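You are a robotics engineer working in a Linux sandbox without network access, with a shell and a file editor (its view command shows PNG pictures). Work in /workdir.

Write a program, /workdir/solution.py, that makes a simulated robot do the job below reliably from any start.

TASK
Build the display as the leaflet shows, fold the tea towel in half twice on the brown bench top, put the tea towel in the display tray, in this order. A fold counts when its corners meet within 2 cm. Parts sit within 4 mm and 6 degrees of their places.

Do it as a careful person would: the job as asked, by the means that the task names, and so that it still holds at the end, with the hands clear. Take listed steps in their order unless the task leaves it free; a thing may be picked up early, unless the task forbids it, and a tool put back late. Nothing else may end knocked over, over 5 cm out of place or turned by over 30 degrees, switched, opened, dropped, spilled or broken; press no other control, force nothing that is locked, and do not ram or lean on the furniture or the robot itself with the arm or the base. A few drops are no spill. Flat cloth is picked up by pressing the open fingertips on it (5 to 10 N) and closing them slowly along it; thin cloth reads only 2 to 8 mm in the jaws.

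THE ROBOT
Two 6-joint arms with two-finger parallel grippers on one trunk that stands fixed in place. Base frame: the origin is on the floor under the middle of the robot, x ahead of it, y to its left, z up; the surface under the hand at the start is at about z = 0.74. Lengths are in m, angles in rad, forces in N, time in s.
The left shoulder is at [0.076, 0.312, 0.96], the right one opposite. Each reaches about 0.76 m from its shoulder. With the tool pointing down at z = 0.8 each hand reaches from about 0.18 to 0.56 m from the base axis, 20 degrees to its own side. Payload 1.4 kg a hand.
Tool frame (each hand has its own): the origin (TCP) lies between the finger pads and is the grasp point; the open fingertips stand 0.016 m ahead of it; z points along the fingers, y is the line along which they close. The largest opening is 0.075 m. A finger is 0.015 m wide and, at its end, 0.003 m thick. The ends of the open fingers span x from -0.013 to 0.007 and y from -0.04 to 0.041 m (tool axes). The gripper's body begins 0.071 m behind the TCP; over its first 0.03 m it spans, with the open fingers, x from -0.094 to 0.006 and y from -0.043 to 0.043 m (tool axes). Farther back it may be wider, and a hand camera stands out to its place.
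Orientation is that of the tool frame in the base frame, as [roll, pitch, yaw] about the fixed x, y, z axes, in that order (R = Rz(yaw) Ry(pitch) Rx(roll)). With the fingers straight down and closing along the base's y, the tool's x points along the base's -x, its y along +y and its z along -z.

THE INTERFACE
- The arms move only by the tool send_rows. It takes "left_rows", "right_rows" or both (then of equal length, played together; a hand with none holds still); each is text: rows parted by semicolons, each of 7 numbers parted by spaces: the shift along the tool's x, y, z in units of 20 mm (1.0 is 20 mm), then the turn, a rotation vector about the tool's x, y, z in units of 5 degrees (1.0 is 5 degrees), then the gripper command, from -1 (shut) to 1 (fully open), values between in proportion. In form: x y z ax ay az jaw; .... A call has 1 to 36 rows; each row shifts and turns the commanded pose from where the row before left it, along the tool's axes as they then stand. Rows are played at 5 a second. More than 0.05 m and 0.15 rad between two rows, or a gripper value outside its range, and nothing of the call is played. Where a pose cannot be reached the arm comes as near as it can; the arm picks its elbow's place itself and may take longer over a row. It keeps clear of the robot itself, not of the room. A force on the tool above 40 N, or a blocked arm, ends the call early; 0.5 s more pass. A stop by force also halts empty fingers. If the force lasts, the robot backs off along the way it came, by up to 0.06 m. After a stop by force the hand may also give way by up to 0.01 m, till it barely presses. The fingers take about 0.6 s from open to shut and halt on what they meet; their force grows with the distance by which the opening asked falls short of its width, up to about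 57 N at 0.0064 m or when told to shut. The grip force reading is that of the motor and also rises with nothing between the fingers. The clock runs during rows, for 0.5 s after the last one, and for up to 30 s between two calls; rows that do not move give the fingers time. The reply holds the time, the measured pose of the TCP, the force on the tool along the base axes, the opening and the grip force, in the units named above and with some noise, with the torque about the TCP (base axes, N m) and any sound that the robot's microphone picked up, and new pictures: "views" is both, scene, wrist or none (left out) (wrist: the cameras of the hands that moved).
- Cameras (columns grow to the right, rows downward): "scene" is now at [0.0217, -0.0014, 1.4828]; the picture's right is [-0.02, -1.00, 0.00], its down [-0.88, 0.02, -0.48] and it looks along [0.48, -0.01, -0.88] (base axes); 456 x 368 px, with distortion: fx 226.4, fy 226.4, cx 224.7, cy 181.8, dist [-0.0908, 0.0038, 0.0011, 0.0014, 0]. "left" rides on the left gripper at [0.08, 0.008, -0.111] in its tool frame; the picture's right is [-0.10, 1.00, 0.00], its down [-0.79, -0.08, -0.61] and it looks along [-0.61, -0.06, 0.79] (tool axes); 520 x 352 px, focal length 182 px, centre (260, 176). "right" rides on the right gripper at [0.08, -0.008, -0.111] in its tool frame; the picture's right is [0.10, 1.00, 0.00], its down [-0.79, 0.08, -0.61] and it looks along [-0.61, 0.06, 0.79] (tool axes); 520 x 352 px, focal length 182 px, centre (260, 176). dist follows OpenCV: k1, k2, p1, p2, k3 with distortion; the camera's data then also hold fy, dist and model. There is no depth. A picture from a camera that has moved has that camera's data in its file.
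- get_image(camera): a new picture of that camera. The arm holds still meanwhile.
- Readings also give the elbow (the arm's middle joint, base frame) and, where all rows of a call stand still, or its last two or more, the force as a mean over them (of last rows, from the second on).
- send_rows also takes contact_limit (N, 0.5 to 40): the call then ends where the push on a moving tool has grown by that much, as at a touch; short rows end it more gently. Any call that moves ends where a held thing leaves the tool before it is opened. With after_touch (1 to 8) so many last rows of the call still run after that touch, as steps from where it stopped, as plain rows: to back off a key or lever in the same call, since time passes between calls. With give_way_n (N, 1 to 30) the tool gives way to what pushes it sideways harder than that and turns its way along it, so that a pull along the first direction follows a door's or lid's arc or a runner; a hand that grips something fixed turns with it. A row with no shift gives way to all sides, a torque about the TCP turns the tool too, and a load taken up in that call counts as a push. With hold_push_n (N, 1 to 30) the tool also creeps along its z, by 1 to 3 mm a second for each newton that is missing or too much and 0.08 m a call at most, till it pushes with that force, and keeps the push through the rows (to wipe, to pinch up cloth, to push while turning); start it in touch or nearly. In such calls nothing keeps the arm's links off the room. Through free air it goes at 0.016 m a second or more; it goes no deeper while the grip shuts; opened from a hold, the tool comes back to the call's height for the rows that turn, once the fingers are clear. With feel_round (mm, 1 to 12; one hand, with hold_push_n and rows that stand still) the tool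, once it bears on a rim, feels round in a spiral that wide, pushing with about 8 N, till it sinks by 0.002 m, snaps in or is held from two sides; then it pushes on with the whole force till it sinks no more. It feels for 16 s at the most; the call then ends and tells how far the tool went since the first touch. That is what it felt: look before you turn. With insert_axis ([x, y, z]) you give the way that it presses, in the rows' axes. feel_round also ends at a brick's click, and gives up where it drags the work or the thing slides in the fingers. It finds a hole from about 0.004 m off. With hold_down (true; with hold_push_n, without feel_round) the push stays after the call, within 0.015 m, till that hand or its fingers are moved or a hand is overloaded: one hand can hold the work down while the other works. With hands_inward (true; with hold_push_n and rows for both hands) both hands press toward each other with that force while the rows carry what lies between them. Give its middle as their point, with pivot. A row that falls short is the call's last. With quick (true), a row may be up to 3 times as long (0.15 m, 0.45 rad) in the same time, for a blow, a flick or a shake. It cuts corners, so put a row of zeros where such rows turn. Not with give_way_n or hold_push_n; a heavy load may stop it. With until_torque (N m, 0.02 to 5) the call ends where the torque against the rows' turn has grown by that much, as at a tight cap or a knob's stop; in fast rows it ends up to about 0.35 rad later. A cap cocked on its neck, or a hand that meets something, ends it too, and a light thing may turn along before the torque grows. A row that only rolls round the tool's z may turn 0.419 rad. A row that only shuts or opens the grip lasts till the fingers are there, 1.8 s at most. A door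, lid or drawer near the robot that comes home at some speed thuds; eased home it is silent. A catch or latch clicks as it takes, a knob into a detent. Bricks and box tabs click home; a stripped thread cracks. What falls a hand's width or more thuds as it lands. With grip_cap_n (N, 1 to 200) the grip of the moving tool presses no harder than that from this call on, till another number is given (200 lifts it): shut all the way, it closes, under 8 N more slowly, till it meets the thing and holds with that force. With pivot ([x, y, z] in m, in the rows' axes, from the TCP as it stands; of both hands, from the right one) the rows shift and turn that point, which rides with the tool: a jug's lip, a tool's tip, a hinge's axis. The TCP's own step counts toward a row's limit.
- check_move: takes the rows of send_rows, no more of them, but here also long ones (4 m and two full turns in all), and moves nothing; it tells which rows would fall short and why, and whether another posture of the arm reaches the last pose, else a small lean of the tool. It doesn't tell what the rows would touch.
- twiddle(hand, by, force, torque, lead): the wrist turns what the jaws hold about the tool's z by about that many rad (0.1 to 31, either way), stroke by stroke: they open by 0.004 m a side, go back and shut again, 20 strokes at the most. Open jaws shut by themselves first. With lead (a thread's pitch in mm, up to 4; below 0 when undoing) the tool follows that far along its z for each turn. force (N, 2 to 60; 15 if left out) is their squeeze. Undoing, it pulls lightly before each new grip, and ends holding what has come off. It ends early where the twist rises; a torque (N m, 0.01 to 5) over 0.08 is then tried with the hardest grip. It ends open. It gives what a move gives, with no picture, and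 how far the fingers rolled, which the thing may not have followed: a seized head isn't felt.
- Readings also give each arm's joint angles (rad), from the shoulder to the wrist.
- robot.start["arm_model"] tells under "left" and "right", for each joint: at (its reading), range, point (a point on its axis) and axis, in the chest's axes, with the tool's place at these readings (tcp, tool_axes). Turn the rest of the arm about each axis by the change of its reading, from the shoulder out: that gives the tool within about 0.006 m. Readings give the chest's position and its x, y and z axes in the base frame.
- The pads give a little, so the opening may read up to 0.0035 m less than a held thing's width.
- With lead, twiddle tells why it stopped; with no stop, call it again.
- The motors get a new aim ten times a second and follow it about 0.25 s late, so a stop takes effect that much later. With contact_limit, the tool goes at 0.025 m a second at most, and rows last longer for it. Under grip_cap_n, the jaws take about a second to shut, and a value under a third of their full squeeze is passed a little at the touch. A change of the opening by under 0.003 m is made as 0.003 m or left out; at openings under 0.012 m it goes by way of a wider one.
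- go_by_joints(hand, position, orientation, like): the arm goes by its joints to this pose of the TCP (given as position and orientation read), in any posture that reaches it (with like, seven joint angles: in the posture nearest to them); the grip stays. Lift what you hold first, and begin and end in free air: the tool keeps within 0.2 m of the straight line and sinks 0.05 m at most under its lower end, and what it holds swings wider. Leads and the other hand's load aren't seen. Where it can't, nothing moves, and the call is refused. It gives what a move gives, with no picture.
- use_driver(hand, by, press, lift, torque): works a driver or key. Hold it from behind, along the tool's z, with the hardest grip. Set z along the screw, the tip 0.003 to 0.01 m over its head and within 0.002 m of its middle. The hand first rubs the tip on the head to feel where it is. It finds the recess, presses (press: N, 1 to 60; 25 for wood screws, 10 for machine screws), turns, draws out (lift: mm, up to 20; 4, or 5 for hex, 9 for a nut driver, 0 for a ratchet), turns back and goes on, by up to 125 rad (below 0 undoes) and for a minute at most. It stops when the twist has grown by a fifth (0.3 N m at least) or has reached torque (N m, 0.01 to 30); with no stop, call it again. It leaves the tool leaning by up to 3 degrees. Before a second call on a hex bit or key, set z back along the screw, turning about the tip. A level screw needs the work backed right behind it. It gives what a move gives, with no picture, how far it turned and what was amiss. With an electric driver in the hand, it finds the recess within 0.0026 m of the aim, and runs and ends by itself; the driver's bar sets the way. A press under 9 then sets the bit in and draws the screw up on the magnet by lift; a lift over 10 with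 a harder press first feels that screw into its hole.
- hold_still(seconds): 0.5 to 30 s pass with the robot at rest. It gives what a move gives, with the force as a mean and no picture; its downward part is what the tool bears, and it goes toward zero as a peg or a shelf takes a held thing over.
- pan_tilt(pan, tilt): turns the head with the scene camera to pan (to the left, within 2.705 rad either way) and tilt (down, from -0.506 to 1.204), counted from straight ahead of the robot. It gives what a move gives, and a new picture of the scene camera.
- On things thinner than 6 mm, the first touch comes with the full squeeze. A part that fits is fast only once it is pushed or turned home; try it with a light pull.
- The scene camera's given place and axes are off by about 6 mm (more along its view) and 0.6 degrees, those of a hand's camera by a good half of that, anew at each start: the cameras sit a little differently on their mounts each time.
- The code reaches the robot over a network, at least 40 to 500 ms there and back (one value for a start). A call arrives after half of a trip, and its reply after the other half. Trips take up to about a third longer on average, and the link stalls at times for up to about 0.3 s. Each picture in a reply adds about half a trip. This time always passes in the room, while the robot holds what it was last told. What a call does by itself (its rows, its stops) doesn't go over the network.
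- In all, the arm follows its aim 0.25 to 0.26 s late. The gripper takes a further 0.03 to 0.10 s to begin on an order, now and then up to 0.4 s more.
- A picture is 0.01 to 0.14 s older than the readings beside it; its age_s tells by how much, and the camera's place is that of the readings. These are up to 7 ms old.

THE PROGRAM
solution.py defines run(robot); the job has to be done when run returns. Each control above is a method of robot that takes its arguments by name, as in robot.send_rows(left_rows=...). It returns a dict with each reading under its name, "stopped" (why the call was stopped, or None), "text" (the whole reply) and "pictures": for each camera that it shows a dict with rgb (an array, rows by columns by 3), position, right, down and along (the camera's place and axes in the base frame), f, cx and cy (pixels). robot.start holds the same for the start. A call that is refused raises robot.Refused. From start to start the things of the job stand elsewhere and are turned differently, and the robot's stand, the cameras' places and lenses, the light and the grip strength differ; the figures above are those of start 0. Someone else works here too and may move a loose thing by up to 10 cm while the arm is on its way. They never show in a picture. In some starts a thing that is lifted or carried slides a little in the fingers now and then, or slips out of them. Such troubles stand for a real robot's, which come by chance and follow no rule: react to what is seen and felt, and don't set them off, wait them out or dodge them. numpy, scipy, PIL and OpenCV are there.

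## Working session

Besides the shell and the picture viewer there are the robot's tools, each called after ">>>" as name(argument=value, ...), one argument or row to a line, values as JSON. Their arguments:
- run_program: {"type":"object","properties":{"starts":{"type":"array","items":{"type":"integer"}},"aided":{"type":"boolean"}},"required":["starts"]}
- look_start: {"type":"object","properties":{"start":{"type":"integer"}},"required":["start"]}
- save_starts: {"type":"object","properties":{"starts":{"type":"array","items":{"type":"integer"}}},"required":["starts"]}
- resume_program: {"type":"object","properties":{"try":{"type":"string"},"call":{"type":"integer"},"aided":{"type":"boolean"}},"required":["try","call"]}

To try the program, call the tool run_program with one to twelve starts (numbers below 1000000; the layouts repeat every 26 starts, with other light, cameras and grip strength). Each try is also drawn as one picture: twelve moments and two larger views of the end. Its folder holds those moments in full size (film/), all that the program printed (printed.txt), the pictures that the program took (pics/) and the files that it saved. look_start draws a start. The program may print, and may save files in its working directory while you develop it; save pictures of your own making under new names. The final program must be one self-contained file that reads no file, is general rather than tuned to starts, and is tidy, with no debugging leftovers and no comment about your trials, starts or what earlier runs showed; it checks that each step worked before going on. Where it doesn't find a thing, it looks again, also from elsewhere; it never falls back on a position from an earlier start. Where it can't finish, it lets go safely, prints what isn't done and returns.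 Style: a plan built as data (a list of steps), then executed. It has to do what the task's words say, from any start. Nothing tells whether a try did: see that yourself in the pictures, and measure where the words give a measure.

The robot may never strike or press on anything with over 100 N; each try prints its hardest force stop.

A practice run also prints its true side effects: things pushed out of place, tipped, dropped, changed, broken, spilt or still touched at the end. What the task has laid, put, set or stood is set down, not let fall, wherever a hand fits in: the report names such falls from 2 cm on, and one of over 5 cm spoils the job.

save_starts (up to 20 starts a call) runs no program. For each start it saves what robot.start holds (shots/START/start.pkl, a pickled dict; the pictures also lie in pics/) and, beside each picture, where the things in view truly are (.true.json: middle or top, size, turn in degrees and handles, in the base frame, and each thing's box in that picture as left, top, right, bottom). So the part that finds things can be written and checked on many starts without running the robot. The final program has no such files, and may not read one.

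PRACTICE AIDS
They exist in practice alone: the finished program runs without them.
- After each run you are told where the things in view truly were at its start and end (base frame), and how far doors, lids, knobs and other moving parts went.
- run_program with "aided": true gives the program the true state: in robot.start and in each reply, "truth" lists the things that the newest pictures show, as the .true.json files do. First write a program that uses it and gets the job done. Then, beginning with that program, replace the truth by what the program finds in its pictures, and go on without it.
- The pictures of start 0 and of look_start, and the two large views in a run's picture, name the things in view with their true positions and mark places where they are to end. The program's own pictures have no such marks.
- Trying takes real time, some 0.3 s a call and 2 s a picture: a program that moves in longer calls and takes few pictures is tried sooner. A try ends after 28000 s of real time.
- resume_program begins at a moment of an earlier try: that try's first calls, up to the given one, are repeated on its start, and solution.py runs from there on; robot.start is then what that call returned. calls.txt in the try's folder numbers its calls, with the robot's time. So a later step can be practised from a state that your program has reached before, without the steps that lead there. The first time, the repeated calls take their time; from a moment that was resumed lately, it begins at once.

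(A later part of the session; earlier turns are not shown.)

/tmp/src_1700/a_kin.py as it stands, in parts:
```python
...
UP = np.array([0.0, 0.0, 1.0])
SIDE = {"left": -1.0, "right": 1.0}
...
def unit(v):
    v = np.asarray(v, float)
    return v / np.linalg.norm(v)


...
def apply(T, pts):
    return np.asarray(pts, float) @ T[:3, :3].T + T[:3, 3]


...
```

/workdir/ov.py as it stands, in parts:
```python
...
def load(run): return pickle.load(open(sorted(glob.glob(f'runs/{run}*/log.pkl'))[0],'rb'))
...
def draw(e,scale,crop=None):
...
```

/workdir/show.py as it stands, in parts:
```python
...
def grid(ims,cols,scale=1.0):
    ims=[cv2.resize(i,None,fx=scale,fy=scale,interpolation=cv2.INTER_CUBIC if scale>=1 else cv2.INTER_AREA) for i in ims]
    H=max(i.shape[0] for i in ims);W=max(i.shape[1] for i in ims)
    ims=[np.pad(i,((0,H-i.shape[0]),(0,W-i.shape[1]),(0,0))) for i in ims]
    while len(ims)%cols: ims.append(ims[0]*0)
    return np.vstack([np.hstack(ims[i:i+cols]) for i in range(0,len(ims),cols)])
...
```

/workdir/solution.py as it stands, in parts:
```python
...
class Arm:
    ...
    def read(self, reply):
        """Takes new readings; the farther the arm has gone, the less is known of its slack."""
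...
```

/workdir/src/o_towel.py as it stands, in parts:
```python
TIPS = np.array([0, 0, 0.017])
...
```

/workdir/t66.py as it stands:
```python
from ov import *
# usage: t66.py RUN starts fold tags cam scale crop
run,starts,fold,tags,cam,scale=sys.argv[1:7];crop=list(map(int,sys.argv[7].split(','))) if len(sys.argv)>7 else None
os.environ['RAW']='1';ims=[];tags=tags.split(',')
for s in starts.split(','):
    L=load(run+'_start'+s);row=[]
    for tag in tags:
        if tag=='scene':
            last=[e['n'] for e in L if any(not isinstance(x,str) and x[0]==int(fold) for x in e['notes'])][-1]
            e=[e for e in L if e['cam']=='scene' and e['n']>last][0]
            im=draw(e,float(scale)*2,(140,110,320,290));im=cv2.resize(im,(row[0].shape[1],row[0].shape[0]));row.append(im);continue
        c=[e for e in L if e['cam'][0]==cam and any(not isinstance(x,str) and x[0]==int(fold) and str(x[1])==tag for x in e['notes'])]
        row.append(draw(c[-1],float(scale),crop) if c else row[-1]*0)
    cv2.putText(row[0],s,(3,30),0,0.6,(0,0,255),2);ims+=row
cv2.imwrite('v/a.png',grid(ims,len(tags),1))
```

```bash
cd /workdir; diff <(sed -n '/^TIPS/,/^ATTEMPTS/p' runs/051_start260/solution.py) <(sed -n '/^TIPS/,/^ATTEMPTS/p' runs/052_start260/solution.py) | grep '^[<>]' | cut -c1-170 | head -20; cat > t94.py <<'E'
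from ov import *
import re
# t94.py run_start,... : left pictures of the F2 pinch (first and last strip) and scene before
os.environ['RAW']='1';ims=[]
for r in sys.argv[1].split(','):
    L=load(r);txt=open('runs/%s/printed.txt'%r).read();n=int(re.findall(r'(\d+) %s W'%sys.argv[2],txt)[0])
    c=[e for e in L if e['cam']==sys.argv[3] and e['n']<n][-4:]
    ims+=[draw(e,1.0,(110,90,410,300)) for e in (c[0],c[-1])]
    for e in ([e for e in L if e['cam']=='scene' and e['n']<c[0]['n']][-2],[e for e in L if e['cam']=='scene' and e['n']>=n][0]):
        ims.append(cv2.resize(draw(e,2.0,(130,100,330,240)),(300,210)))
    T=c[0]['tools'];print(r,{h:(T[h][0][:3,3].round(3),T[h][0][:3,2].round(2)) for h in T})
cv2.imwrite('v/a.png',grid(ims,4,1))
E
python3 t94.py 051_start311,052_start311,051_start296,052_start296 F2 left
```

```text
<            force2=11.0, opening2=0.052, pace=0.006, clear=0.04, swing=0.6, swing2=1.1, leans=(0.6, 0.3), leans2=(0.85, 0.6, 0.3), beyond=0.0, spot=(0.11, 0.11), spot2=(
>            force2=11.0, opening2=0.052, pace=0.006, clear=0.04, swing=0.6, leans=((0.6, 0.6), (0.3, 0.6)), leans2=((0.85, 1.1), (0.6, 0.85), (0.6, 0.6), (0.3, 0.6)), ro
<     def __init__(self, towel, goal, lean, sweep, doubled):
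>     def __init__(self, towel, goal, lean, swing, sweep, doubled):
<         swing = max(lean, PAR["swing" + "2" * doubled])
<         return footprint(self.goal @ pose([-(self.depth + self.sweep - 0.02) / 2, 0, 0]), (self.depth + self.sweep, self.width), 0.15)
>         return footprint(self.goal @ pose([-(self.depth + self.sweep - 0.04) / 2, 0, 0]), (self.depth + self.sweep - 0.02, self.width), 0.15)
<         super().__init__(towel, rz(np.pi / 2), tray @ pose([x, -0.015, 0.005]))
>         super().__init__(towel, rz(np.pi / 2 + np.pi * PAR['round']), tray @ pose([x, -0.015, 0.005]))
<     folds = 0
>     folds, cloth_held = 0, False
<                 if all(arm.ease(T) > 0.08 * self.care for T in poses):
>                 if all(clearance(hand_solids(side, T, 0.0), BEAM, 0.012) >= 0.012 * self.care for T in poses[:-7:-1]) and all(
>                         arm.ease(T) > 0.08 * self.care for T in poses):
>             if not rated:
>                 return None
<         if lay.head or clearance(lay.ground, self.others()) > 0.02 * self.care:
<             return self.touches(lay.frames(), lay.ends, [lay.heading], lay.opening, lay.hand)
>         if not lay.head and clearance(lay.ground, self.others()) < 0.02 * self.care:
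>             return None
051_start311 {'left': (array([0.409, 0.095, 0.755]), array([ 0.05, -0.43, -0.9 ])), 'right': (array([ 0.433, -0.111,  0.758]), array([-0.03,  0.29, -0.96]))}
052_start311 {'left': (array([0.407, 0.094, 0.755]), array([ 0.02, -0.43, -0.9 ])), 'right': (array([ 0.425, -0.115,  0.758]), array([-0.02,  0.29, -0.96]))}
051_start296 {'left': (array([0.368, 0.087, 0.756]), array([ 0.02, -0.15, -0.99])), 'right': (array([ 0.394, -0.117,  0.758]), array([-0.07,  0.54, -0.84]))}
052_start296 {'left': (array([0.331, 0.09 , 0.757]), array([ 0.02, -0.15, -0.99])), 'right': (array([ 0.363, -0.112,  0.757]), array([-0.08,  0.42, -0.9 ]))}
```

View /workdir/v/a.png

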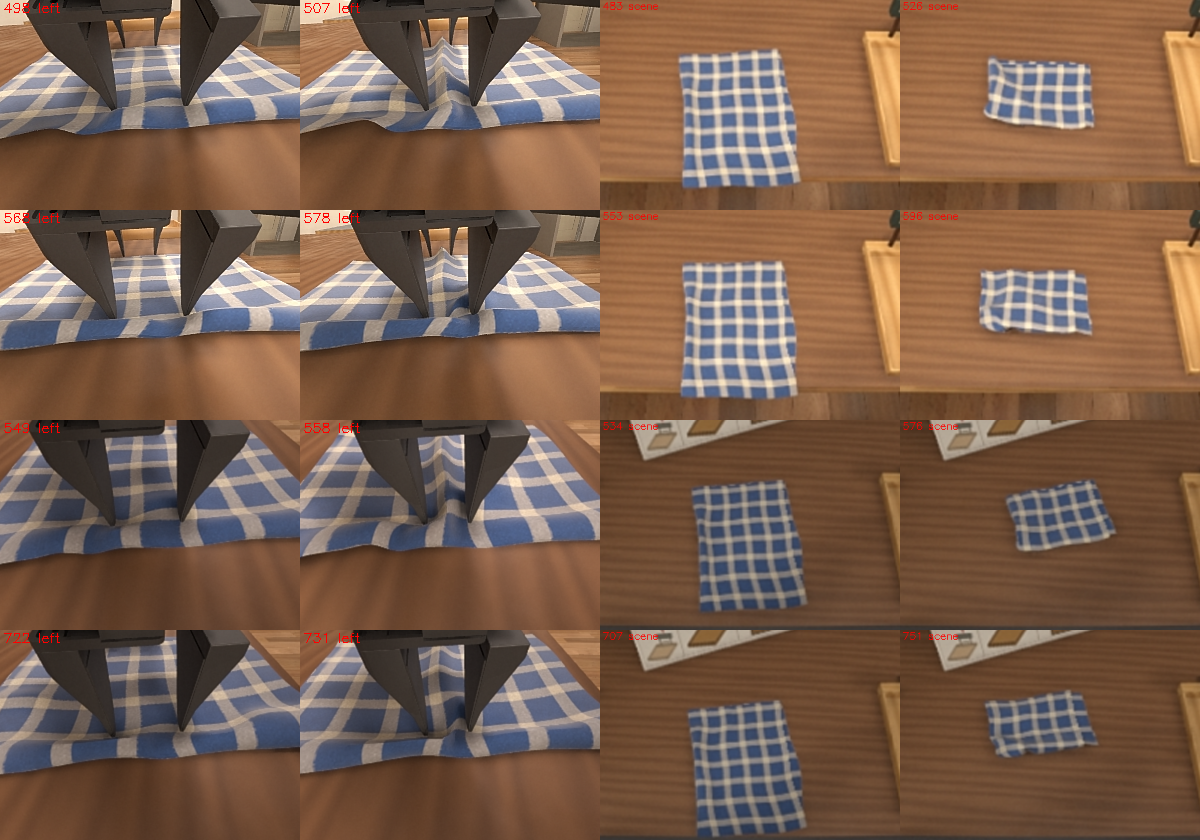

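```bash
cd /workdir; ls runs | sed 's/_start.*//' | uniq -c | tail -22 | tr '\n' ' '; for r in 040 041 042 043 044 045 046 047 048 049 050; do grep -h "^CONFIG" $(ls -d runs/${r}_* | head -1)/solution.py | cut -c1-260; done; python3 - <<'E'
from ov import *
for r in ('048','049','050'):
    d=sorted(glob.glob('runs/%s_*'%r))[0];L=load(d[5:]);print(r,[(e['n'],x[0],x[1]) for e in L if e['cam']=='left' for x in e['notes'] if not isinstance(x,str)])
E
```

```text
      8 031       8 032       8 033       6 034       8 035      12 036      10 037      12 038       1 039       1 040       1 041       1 042       1 043      12 044      12 045      12 046       1 047      12 048      12 049      12 050      12 051      12 052 CONFIG={'exp': 'cloth1', 'verbose': 0, 'acts': '', 'resume': '038', 'par': [{'watch': (0,), 'last': 12}]}
CONFIG={'exp': 'cloth1', 'verbose': 0, 'acts': '', 'resume': '038', 'par': [{'watch': (2,), 'stow': '2', 'slow': 1, 'force2': 5.0}]}
CONFIG={'exp': 'cloth1', 'verbose': 0, 'acts': '', 'resume': '038', 'par': [{'watch': (2,), 'stow': '2', 'slow': 1}, {'watch': (2,), 'stow': '2', 'slow': 1, 'stack': 0.0015}]}
CONFIG={'exp': 'cloth1', 'verbose': 0, 'acts': '', 'resume': '038', 'par': [{'watch': (2,), 'stow': '2', 'slow': 1}, {'watch': (2,), 'stow': '2', 'slow': 1, 'stack': 0.0015}]}
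CONFIG={'exp': 'cloth1', 'verbose': 0, 'acts': '', 'par': [{'watch': (2,)}, {'opening': 0.053, 'opening2': 0.053, 'watch': (2,)}]}
CONFIG={'exp': 'cloth1', 'verbose': 0, 'acts': '', 'par': [{'watch': (0, 1, 2)}, {'skew': 0.03, 'carry': 0.048, 'watch': (0, 1, 2)}]}
CONFIG={'exp': 'cloth1', 'verbose': 0, 'acts': '', 'par': [{'watch': (1, 2), 'carry': 0.05}, {'skew': 0.03, 'carry': 0.06, 'watch': (1, 2)}]}
CONFIG={'exp': 'cloth1', 'resume': '046', 'verbose': 0, 'acts': '', 'par': [{'watch': (2,), 'carry': 0.055, 'slow': 1}]}
CONFIG={'exp': 'cloth1', 'verbose': 0, 'par': [{'watch': (2,), 'tags': ('down', 'shut', 1, 3, 4, 5, 'open')}]}
CONFIG={'exp': 'cloth1', 'verbose': 0, 'par': [{'watch': (0,), 'tags': ('shut', 2, 4, 'open')}, {'watch': (0,), 'tags': ('shut', 2, 4, 'open'), 'carry': 0.04, 'off': 0.008}]}
CONFIG={'exp': 'cloth1', 'verbose': 0, 'acts': '', 'par': [{'swing2': 1.1, 'leans2': (1.0, 0.85, 0.6, 0.3), 'last': 14, 'watch': (1,), 'tags': (2, 4, 'open')}, {'swing2': 1.1, 'last': 14, 'watch': (1,), 'tags': (2, 4, 'open')}]}
048 [(204, 2, 'down'), (216, 2, 'shut'), (220, 2, 1), (224, 2, 3), (227, 2, 4), (230, 2, 5), (233, 2, 'open')]
049 [(96, 0, 'shut'), (101, 0, 2), (105, 0, 4), (110, 0, 'open')]
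050 [(162, 1, 2), (166, 1, 4), (171, 1, 'open')]
```

```bash
cd /workdir; python3 t66.py 049 156,158,186 0 shut,2,open l 1.0 60,40,460,300
```

```text
(no output)
```

View /workdir/v/a.png

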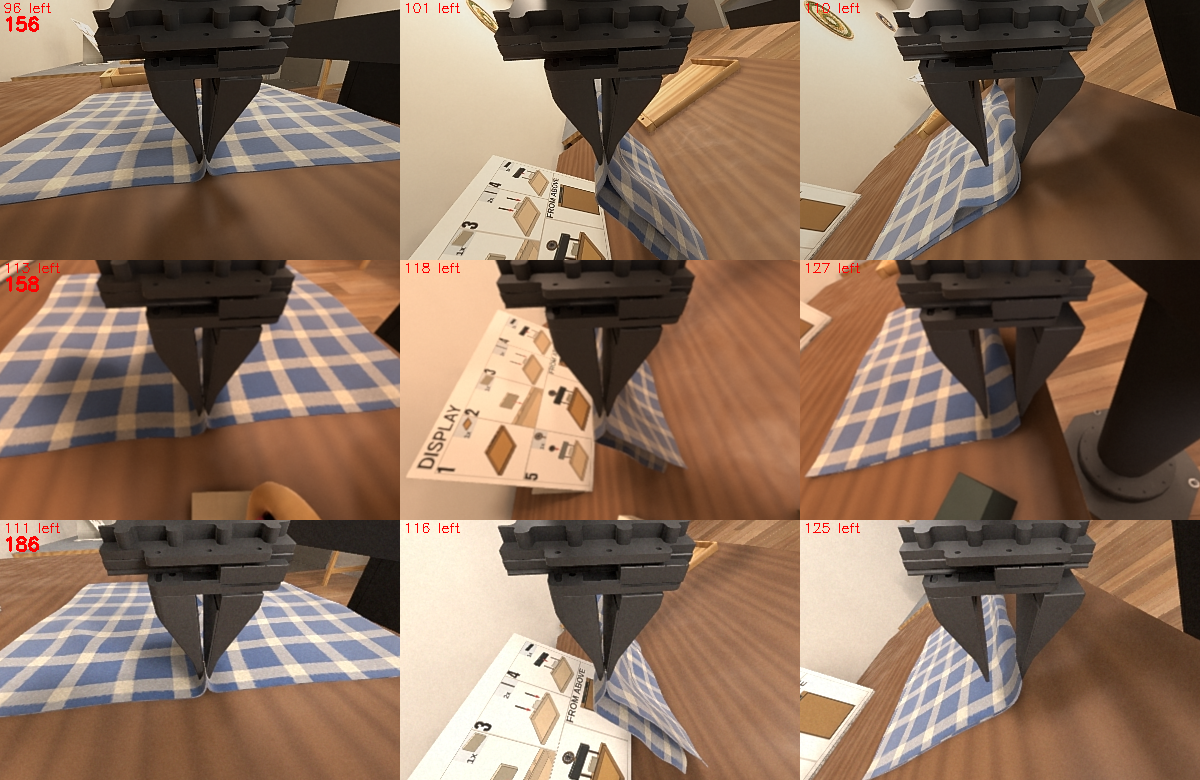

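```bash
cd /workdir; cat > t95.py <<'E'
from ov import *
import re
for run in sys.argv[1].split(','):
  for d in sorted(glob.glob('runs/%s_*'%run)):
    txt=open(d+'/printed.txt').read();m=re.findall(r'w ([\d.]+) ([\d.]+) L\S+ s\d+ +(\d+) F2 W(\d+) (\S+) (\S+)',txt)
    if not m: continue
    wl,wr,n,W,p03,p12=m[0];n=int(n);L=load(d[5:]);c=[e for e in L if e['cam']=='left' and e['n']<n and not any(not isinstance(x,str) for x in e['notes'])][-4:]
    tip=lambda e,h:apply(e['tools'][h][0],TIPS)
    t0=[t for t in c[0]['truth'] if t['name']=='tea towel'][0];C=np.array(t0['own_corners']);u=unit((C[0]+C[3]-C[1]-C[2])*(1,1,0));v=np.cross(UP,u);v*=np.sign(v[1])
    y0=C.mean(0)@v
    e=[e for e in L if e['cam']=='scene' and e['n']>=n][0];t=[t for t in e['truth'] if t['name']=='tea towel'][0];Q=np.array(t['corners']);sz=sorted(np.linalg.norm((Q-np.roll(Q,1,0))[:,:2],axis=1)*1000)
    Q0=np.array(t0['corners'])
    print(d[5:8],d[-3:],'W'+W,p03,p12,'w',wl,wr,'| L',*['%.0f'%((tip(e,'left')@v-y0)*1000) for e in c],'z%.0f'%(tip(c[0],'left')[2]*1000-740),'R',*['%.0f'%((tip(e,'right')@v-y0)*1000) for e in c],'| spine %.0f'%(((Q0@v).max()-y0)*1000),'top',round(t0['top_z']*1000-740),'size %.0f'%sz[-1],'tilt',*['%.0f'%np.degrees(np.arccos(-c[0]['tools'][h][0][2,2])) for h in SIDE])
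E
python3 t95.py 050,051,052
```

```text
050 156 W17 -5,-7 -4,-5 w 2.1 8.4 | L 197 197 197 197 z2 R 8 7 7 7 | spine 227 top 14 size 234 tilt 0 25
050 158 W13 -6,-6 -3,-1 w 2.0 6.5 | L 188 188 188 188 z1 R -0 -0 -0 -0 | spine 227 top 13 size 227 tilt 0 25
050 161 W29 -8,-7 -4,-6 w 2.2 6.7 | L 188 188 188 188 z3 R 3 3 3 3 | spine 229 top 12 size 215 tilt 1 25
050 166 W10 -5,-2 -4,0 w 2.2 3.1 | L 189 190 190 190 z4 R 6 5 6 6 | spine 228 top 27 size 227 tilt 9 26
050 175 W19 -16,-3 -3,7 w 2.1 6.6 | L 194 195 195 195 z2 R 5 5 5 4 | spine 225 top 12 size 223 tilt 9 17
050 183 W14 -11,-7 -1,6 w 5.1 2.7 | L 186 186 186 186 z1 R -1 -1 -1 -0 | spine 228 top 15 size 223 tilt 0 33
050 186 W17 -7,-6 0,4 w 1.6 8.5 | L 195 196 196 195 z2 R 10 10 10 10 | spine 226 top 23 size 230 tilt 9 26
050 189 W25 -8,18 -11,13 w 3.1 2.2 | L 188 189 189 189 z0 R -3 -3 -3 -3 | spine 226 top 18 size 224 tilt 9 25
050 196 W20 -8,-4 -7,-3 w 2.1 3.2 | L 191 191 191 192 z2 R 4 4 4 4 | spine 227 top 14 size 237 tilt 0 25
050 202 W15 -7,-9 -4,1 w 2.2 4.2 | L 187 188 188 189 z2 R 6 6 6 6 | spine 227 top 14 size 225 tilt 9 25
050 207 W22 -8,3 -8,9 w 2.0 3.3 | L 187 187 188 188 z-1 R 0 0 1 0 | spine 226 top 18 size 229 tilt 1 33
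051 260 W17 -15,-8 -2,3 w 5.6 2.7 | L 194 194 194 194 z2 R 2 2 2 2 | spine 228 top 12 size 222 tilt 33 25
051 265 W32 -6,-1 -24,0 w 2.2 2.5 | L 190 190 190 190 z1 R -6 -6 -6 -6 | spine 228 top 12 size 225 tilt 33 25
051 268 W11 -7,-1 -8,-2 w 2.0 5.9 | L 189 190 190 190 z-1 R -2 -2 -1 -1 | spine 229 top 16 size 227 tilt 9 25
051 272 W10 -8,-3 -1,-3 w 2.0 7.8 | L 196 196 197 196 z-1 R -0 -1 -0 -0 | spine 229 top 14 size 229 tilt 9 25
051 279 W15 -12,-3 -1,7 w 2.1 2.4 | L 197 197 198 198 z1 R 4 4 3 3 | spine 227 top 17 size 225 tilt 25 17
051 287 W19 -11,-1 -1,9 w 1.9 3.0 | L 195 195 195 195 z1 R 1 1 1 1 | spine 229 top 12 size 219 tilt 25 26
051 296 W22 -12,0 -5,12 w 2.3 2.3 | L 191 192 192 193 z-1 R -2 -2 -2 -1 | spine 226 top 13 size 224 tilt 9 33
051 311 W18 -15,3 -1,12 w 2.0 2.4 | L 199 200 200 200 z-0 R 4 3 4 4 | spine 226 top 13 size 226 tilt 26 17
052 263 W22 -17,-9 -4,-3 w 2.0 5.3 | L 196 196 196 197 z-0 R 3 3 2 2 | spine 229 top 11 size 229 tilt 9 25
052 268 W14 -7,-9 -4,-11 w 3.1 5.3 | L 192 192 192 193 z-0 R -1 -1 -1 -1 | spine 227 top 16 size 227 tilt 9 25
052 272 W40 -6,37 8,35 w 7.0 2.4 | L 180 181 181 181 z-0 R -16 -16 -16 -16 | spine 223 top 25 size 229 tilt 17 17
052 279 W26 -19,-7 -2,10 w 2.1 2.8 | L 198 199 199 199 z1 R 3 2 2 2 | spine 226 top 20 size 223 tilt 25 17
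052 292 W39 -20,33 -12,15 w 4.5 5.4 | L 190 190 190 191 z-0 R -4 -4 -4 -4 | spine 228 top 13 size 227 tilt 9 25
052 296 W31 -18,22 6,27 w 6.8 2.1 | L 190 190 190 190 z0 R -4 -4 -4 -4 | spine 226 top 18 size 238 tilt 9 25
052 308 W36 -3,35 6,32 w 5.2 2.6 | L 190 191 191 192 z-0 R -6 -6 -6 -6 | spine 223 top 35 size 237 tilt 8 26
052 311 W27 -9,24 9,25 w 5.8 2.2 | L 199 199 198 199 z-1 R 2 2 2 2 | spine 227 top 17 size 233 tilt 25 17
```

```bash
cd /workdir && wc -l src/*.py && cat src/z_main.py && cat mk.py && cat exp/full.py exp/harness.py
```

```text
   137 src/a_kin.py
   109 src/c_solid.py
   110 src/d_view.py
   125 src/e_belief.py
    89 src/f_shapes.py
   113 src/g_match.py
   220 src/h_rig.py
   332 src/i_world.py
   146 src/j_moves.py
   134 src/k_survey.py
    57 src/l_grasps.py
   139 src/m_hands.py
   351 src/n_display.py
   393 src/o_towel.py
    89 src/z_main.py
  2544 total


ATTEMPTS = 5


def make_plan(job):
    world = job.world
    tray, sign = world.tray, world.sign
    holes = [Socket(tray, (x, RAIL_Y, RAIL_Z), POST_DEPTH) for x in (HOLE_X, -HOLE_X)]
    return [
        ("calibrate the hand cameras", job.calibrate_cameras),
        ("find the things", job.survey),
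        ("calibrate the left arm", job.calibrate_arm, "left"),
        ("calibrate the right arm", job.calibrate_arm, "right"),
        ("set the tray up for building", lambda: job.move_tray(job.building_place())),
        ("fit the label", job.fit, world.label, Socket(tray, (0, RAIL_Y, RAIL_Z), LABEL_DEPTH)),
        ("fit the first post", job.fit, world.posts[0], holes[0]),
        ("fit the second post", job.fit, world.posts[1], holes[1]),
        ("fit the sign", job.fit, sign, Socket(tray, SIGN_SEAT + UP * SIGN_DEPTH, SIGN_DEPTH)),
        ("fit the hoop", job.fit, world.hoop, Socket(sign, (0, 0, 0.05), HOOP_DEPTH)),
        ("set the display straight", job.true_up, True),
        ("slide the tray aside", lambda: job.move_tray(job.waiting_place())),
        ("turn the towel", job.turn_towel, (0.11, 0.11)),
        ("smooth the towel", job.smooth_towel),
        ("fold the towel once", job.fold),
        ("turn the doubled towel", job.turn_towel, (0.11, 0.06), 0),
        ("fold the towel again", job.fold),
        ("turn the folded towel", lambda: PAR["round"] and job.turn_towel((0.08, 0.05), 0)),
        ("turn its corners to the front", lambda: PAR["round"] and job.turn_towel((0.08, 0.05), -90)),
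        ("push the folded towel back", job.push_towel_back),
        ("fetch the tray", job.fetch_tray),
        ("lay the towel in the tray", job.stow_towel),
        ("check the display", job.true_up),
        ("take the hands away", job.recover),
    ]


class Job(Folder):
    """The whole job, and the ways out of trouble."""

    def recover(self):
        """Lets go of the towel, frees the empty hands from whatever they touch and takes them out of the way."""
        if self.cloth_held:
            self.cloth_held = False
            self.rig.follow({side: line(arm.tool, shifted(arm.tool, UP * min(0, BENCH_Z + 0.05 - arm.tool[2, 3])), 0.01)
                             for side, arm in self.arm.items()}, free=False)
            self.rig.set_jaws(dict.fromkeys(SIDE, 0.04), 4)
        for side, arm in self.arm.items():
            for thing in self.held(side):
                if arm.width < 0.002:
                    thing.lose()
            if not self.held(side) and self.room(side, arm.q, self.obstacles(side)) < 0.015:
                self.let_go(side, min(OPENING, arm.width + 0.02))
        for side in SIDE:
            if not self.held(side):
                self.park(side)
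        self.look("scene", self.world.things)

    def give_up(self):
        """Puts down what the hands still hold."""
        for side in SIDE:
            for thing in self.held(side):
                self.put_down(side, thing)
        self.recover()


def carry_out(job, entry):
    """Tries a step a few times. Returns whether it worked."""
    name, action, *arguments = entry
    for attempt in range(ATTEMPTS):
        try:
            if attempt:
                job.recover()
            action(*arguments)
            return True
        except (Trouble, job.rig.robot.Refused) as trouble:
            print(f"Trouble when trying to {name}: {trouble}")
    return False


def run(robot):
    job = Job(World(robot))
    plan = make_plan(job)
    for count, entry in enumerate(plan):
        if not carry_out(job, entry):
            carry_out(job, ("let go safely", job.give_up))
            print("Not done:", "; ".join(name for name, *_ in plan[count:]))
            return
    print("The job is done.")
import sys,glob
src=''.join(open(f).read() for f in sorted(glob.glob('/workdir/src/*.py')))
if sys.argv[1:]==['final']: out=src
else:
    cfg=eval('dict(%s)'%' '.join(sys.argv[1:]))
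    out=src+'\nCONFIG=%r\n'%cfg+open('/workdir/exp/harness.py').read()+(open('/workdir/exp/%s.py'%cfg['exp']).read() if 'exp' in cfg else '')
compile(out,'s','exec');open('/workdir/solution.py','w').write(out)
def towel_truth():
    t=[t for t in DEV['spy'].truth if t['name']=='tea towel']
    return (np.array(t[0]['own_corners']),t[0]) if t else (None,None)
def report(job,tag):
    for s in SIDE: job.park(s)
    v=job.world.picture('scene')
    C,t=towel_truth();o=job.world.towel
    d=lambda a,b:'%d,%d'%tuple((C[a]-C[b])[:2]*1000)
    worst=max(np.linalg.norm(C[a]-C[b]) for a,b in (((0,3),(1,2)) if tag in ('F1','R') else product(range(4),range(4))))
    k=np.argsort(C[:,2]) if tag=='F2' else 0
    print(' ',DEV['spy'].n,tag,'W%d'%(worst*1000),d(0,3),d(1,2),*([d(0,1),d(3,2)] if tag!='F1' else []),'t%d'%(t['top_z']*1000-740),t['lies_open'],*([''.join(map(str,k))] if tag=='F2' else []))
    if tag=='S':
        y=[t for t in DEV['spy'].truth if t['name']=='display tray' and 'top' in t][0]
        P=(np.array(t['corners'])-y['top'])@rz(np.radians(y['yaw']));print('  in tray',(1000*(np.array([.1115,.144])-np.abs(P[:,:2]).max(0))).round())
    return worst
def note(job,tag):
    if isinstance(tag,list): return print(' a',*['-' if m is None else '%.0f'%(m*1000) for m in tag],end='')
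    if isinstance(tag,tuple): return print(' s'+'/'.join('%.0f,%.0f'%tuple(t*1000) for t in tag),end='')
    if isinstance(tag,str) and ',' in tag: return print(' T'+tag,end='')
    if isinstance(tag,float): return print(' m%.0f'%(tag*1000),end='')
    if tag=='shut': print(' w',*['%.1f'%(a.width*1000) for a in job.arm.values()],'L%.1f s%.0f'%(job.lay_now.lean,1000*getattr(job.lay_now,'sweep',0)),end='')
    if job.folds in PAR.get('watch',()) and tag in PAR.get('tags',('down','shut',2,4,6,'open')):
        for h in SIDE:
            job.world.picture(h);DEV['extra']=None;DEV['notes'].append((job.folds,tag,job.lay_now.crease,job.lay_now.goal))
Job.note=note

def display_errors():
    tr=DEV['spy'].truth or [];y=[t for t in tr if t['name']=='display tray' and 'centre' in t]
    if not y: return print('  display unseen')
    y=y[0];out=[]
    for t in tr:
        if t['name'] in ('sign post','dark green sign','cream label block','little woven hoop'):
            p=(np.array(t['centre'])-y['centre'])@rz(np.radians(y['yaw']))*1000
            out.append('%s %.0f,%.0f,%.0f %s/%s'%(t['name'].split()[-1][0] if 'label' not in t['name'] else 'l',*p,'' if 'post' in t['name'] else '%.0f'%((t['yaw']-y['yaw']+90)%180-90),t.get('tilt','')))
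    print('  D',' | '.join(out))
def experiment(job):
    n=int(re.findall(r'start(\d+)',os.getcwd())[0]);V=CONFIG.get('par',[{}]);PAR.update(V[n//26%len(V)])
    try:
        for k,entry in enumerate(make_plan(job)):
            if k<DEV['step'] or k>CONFIG.get('last',99) or k in CONFIG.get('skip',()): continue
            DEV['step']=k;dev_save();print('%d:%d'%(k,DEV['spy'].n),end=' ') if k>3 else 0
            if not carry_out(job,entry): break
            tag={14:'F1',16:'F2',21:'S'}.get(k)
            if tag and DEV['spy'].truth and report(job,tag)>0.07: break
            if k in (9,10,23) and job.world.hoop.parent is job.world.sign: job.world.picture('scene');display_errors()
        else: DEV['step']=99;dev_save()
    finally: job.rig.robot.pan_tilt(pan=2.6,tilt=-0.5)


# ---- development harness ----
import pickle,os,re,glob,traceback
np.set_printoptions(precision=3, suppress=True, linewidth=190)
NAME={'tray':'display tray','post block':'post block','sign':'dark green sign','label':'cream label block','hoop':'little woven hoop','first post':'sign post','second post':'sign post'}
class Spy:
    def __init__(s,robot,n): s.robot,s.n,s.start,s.Refused,s.pending,s.truth,s.t,s.log=robot,n,robot.start,robot.Refused,None,None,0,[]
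    def flush(s):
        if s.pending:
            v,n,cam=s.pending;s.pending=None;w=DEV['job'].world
            s.log.append(dict(n=n,cam=cam,rgb=v.rgb.astype(np.uint8),T=v.T,f=v.f,centre=v.centre,dist=v.dist,truth=s.truth,notes=DEV['notes'],towel=w.towel and w.towel.corners,
                things={t.name:t.T for t in w.things if t.known},tools={h:(a.tool,a.width) for h,a in w.arm.items()},extra=DEV.pop('extra',None)))
            DEV['notes']=[]
    def __getattr__(s,name):
        def call(**k):
            s.flush();r=getattr(s.robot,name)(**k);s.n+=1;s.t=r.get('time_s',s.t);s.truth=r.get('truth',s.truth)
            if r.get('stopped') and 'held' not in str(r['stopped']): print(' [%d %s]'%(s.n,'left' if 'held' in str(r['stopped']) else re.sub(r'stopped in |the force on the tool passed its limit at |\(the readings.*','',str(r['stopped']))[:60]),end='')
            open('texts.txt','a').write('%d %s %s\n'%(s.n,name,' | '.join(l for l in r.get('text','').split('\n') if not re.match(r'(left|right)_(pos|ori|ft|joint|elbow|finger)|chest|head',l))))
            return r
        return call
DEV=dict(notes=[])
def dev_names():
    out={k:v for k,v in globals().items() if isinstance(v,(type,Shape))}
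    out['spy']=DEV['spy'];return out
def dev_save():
    names={id(v):k for k,v in dev_names().items()}
    class P(pickle.Pickler):
        def persistent_id(s,o): return names.get(id(o))
    with open('state_%d.pkl'%DEV['spy'].n,'wb') as f: P(f).dump((DEV['job'],DEV['step']))
def dev_load(path):
    names=dev_names()
    class U(pickle.Unpickler):
        def persistent_load(s,k): return names[k]
    return U(open(path,'rb')).load()
def dev_wrap(cls,name,before=None,after=None):
    f=getattr(cls,name)
    def g(*a,**k):
        if before: before(*a)
        r=f(*a,**k)
        if after: after(r,*a)
        return r
    setattr(cls,name,g)
def dev_err(thing):
    c=[t for t in DEV['spy'].truth or [] if t['name']==NAME.get(thing.name) and 'centre' in t]
    if not c: return ''
    t=min(c,key=lambda t:np.linalg.norm(thing.middle-t['centre']))
    return '%s yaw %.0f tilt %.0f/%s'%(((thing.middle-t['centre'])*1000).round().astype(int),(np.degrees(heading_of(thing.T[:3,0]))-t['yaw']+90)%180-90,np.degrees(np.arccos(min(1,thing.T[2,2]))),t.get('tilt'))
def _pic(v,w,*a): DEV['spy'].pending=(v,DEV['spy'].n,a[0] if isinstance(a[0],str) else 'scene')
dev_wrap(World,'picture',after=_pic);dev_wrap(World,'turn_head',after=_pic)
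def _match(r,m,*a): DEV.setdefault('m',[]).append('q%.2f s%.2f n%d'%(m.quality,m.score,m.count))
dev_wrap(Match,'__init__',after=_match)
def _see(r,w,v,t):
    if r is not None: DEV['notes'].append('%s %s %s u%.0f %s'%(t.name,r,'|'.join(DEV.get('m',[])[-2:]),getattr(w.belief,'surprise',0),dev_err(t)))
    DEV['m']=[]
dev_wrap(World,'see',after=_see)
def _trace(r,w,*a): DEV['extra']=[w.towel.corners]+list(w.towel.seen)
dev_wrap(World,'trace_towel',after=_trace)
def _reach(r,e,T):
    if not DEV.setdefault('at',[]) or np.abs(DEV['at'][-1]-r).max()>1e-6: DEV['at'].append(r)
dev_wrap(Entry,'reached',after=_reach)
def _slide(r,*a):
    if CONFIG.get('verbose',1) or not r: print('  ',DEV['spy'].n,r,' '.join('%.0f,%.0f,%.1f'%tuple(o) for o in DEV['at']))
    DEV['at']=[]
dev_wrap(Job,'slide_in',after=_slide)
def _learn(a):
    d=np.degrees(a.aim-a.q)
    if np.abs(d).max()>3.5 and DEV.get('said',0)<2: print(' [%d %s lead %d]'%(DEV['spy'].n,a.side,np.abs(d).max()),end='');DEV['said']=DEV.get('said',0)+1
dev_wrap(Arm,'learn',before=_learn)
def _act(name):
    def f(job,*a):
        if CONFIG.get('verbose',1): print(' %d %.0fs %s'%(DEV['spy'].n,DEV['spy'].t,name),*[x if isinstance(x,str) else x.name for x in a if isinstance(x,(str,Thing))])
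        dev_save()
    return f
for _n in CONFIG.get('acts','pick set_down hand_over insert drag_tray').split(): dev_wrap(Job,_n,before=_act(_n))
def run(robot):
    res=CONFIG.get('resume');spy=DEV['spy']=Spy(robot,0);t0=time.time()
    if res and robot.start['time_s']>0:
        start=re.findall(r'start(\d+)',os.getcwd())[0];c=[]
        for d in [d for r in res.split() for d in glob.glob('/workdir/runs/%s*_start%s'%(r,start))]:
            at={int(l.split()[0]):float(l.split()[1]) for l in open(d+'/calls.txt') if l[0].isdigit()}
            c+=[(abs(at.get(n,1e9)-robot.start['time_s']),n,f) for f in glob.glob(d+'/state_*.pkl') for n in [int(f.split('_')[-1][:-4])]]
        _,spy.n,f=min(c);job,first=dev_load(f);print('from',f[14:],'%.1f'%_)
    else: job,first=Job(World(spy)),0
    DEV['job']=job;first=CONFIG.get('first',first)
    try:
        if 'experiment' in globals(): DEV['step']=first;return experiment(job)
        plan=make_plan(job)
        for k,step_ in list(enumerate(plan))[first:CONFIG.get('last',99)+1]:
            if k in CONFIG.get('skip',()): continue
            DEV['step']=k;dev_save()
            if CONFIG.get('verbose',1)>1: print('%d %.0fs == %d %s'%(spy.n,spy.t,k,step_[0]))
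            if not carry_out(job,step_): break
            DEV['step']=k+1;dev_save()
    except Exception as e: print(spy.n,repr(e),'<',' < '.join('%s:%d'%(f.name,f.lineno) for f in traceback.extract_tb(e.__traceback__)[::-1][:6]))
    finally:
        spy.flush();pickle.dump(spy.log,open('log.pkl','wb'));print('calls',spy.n,'sim %.0fs real %.0fs'%(spy.t,time.time()-t0))
```

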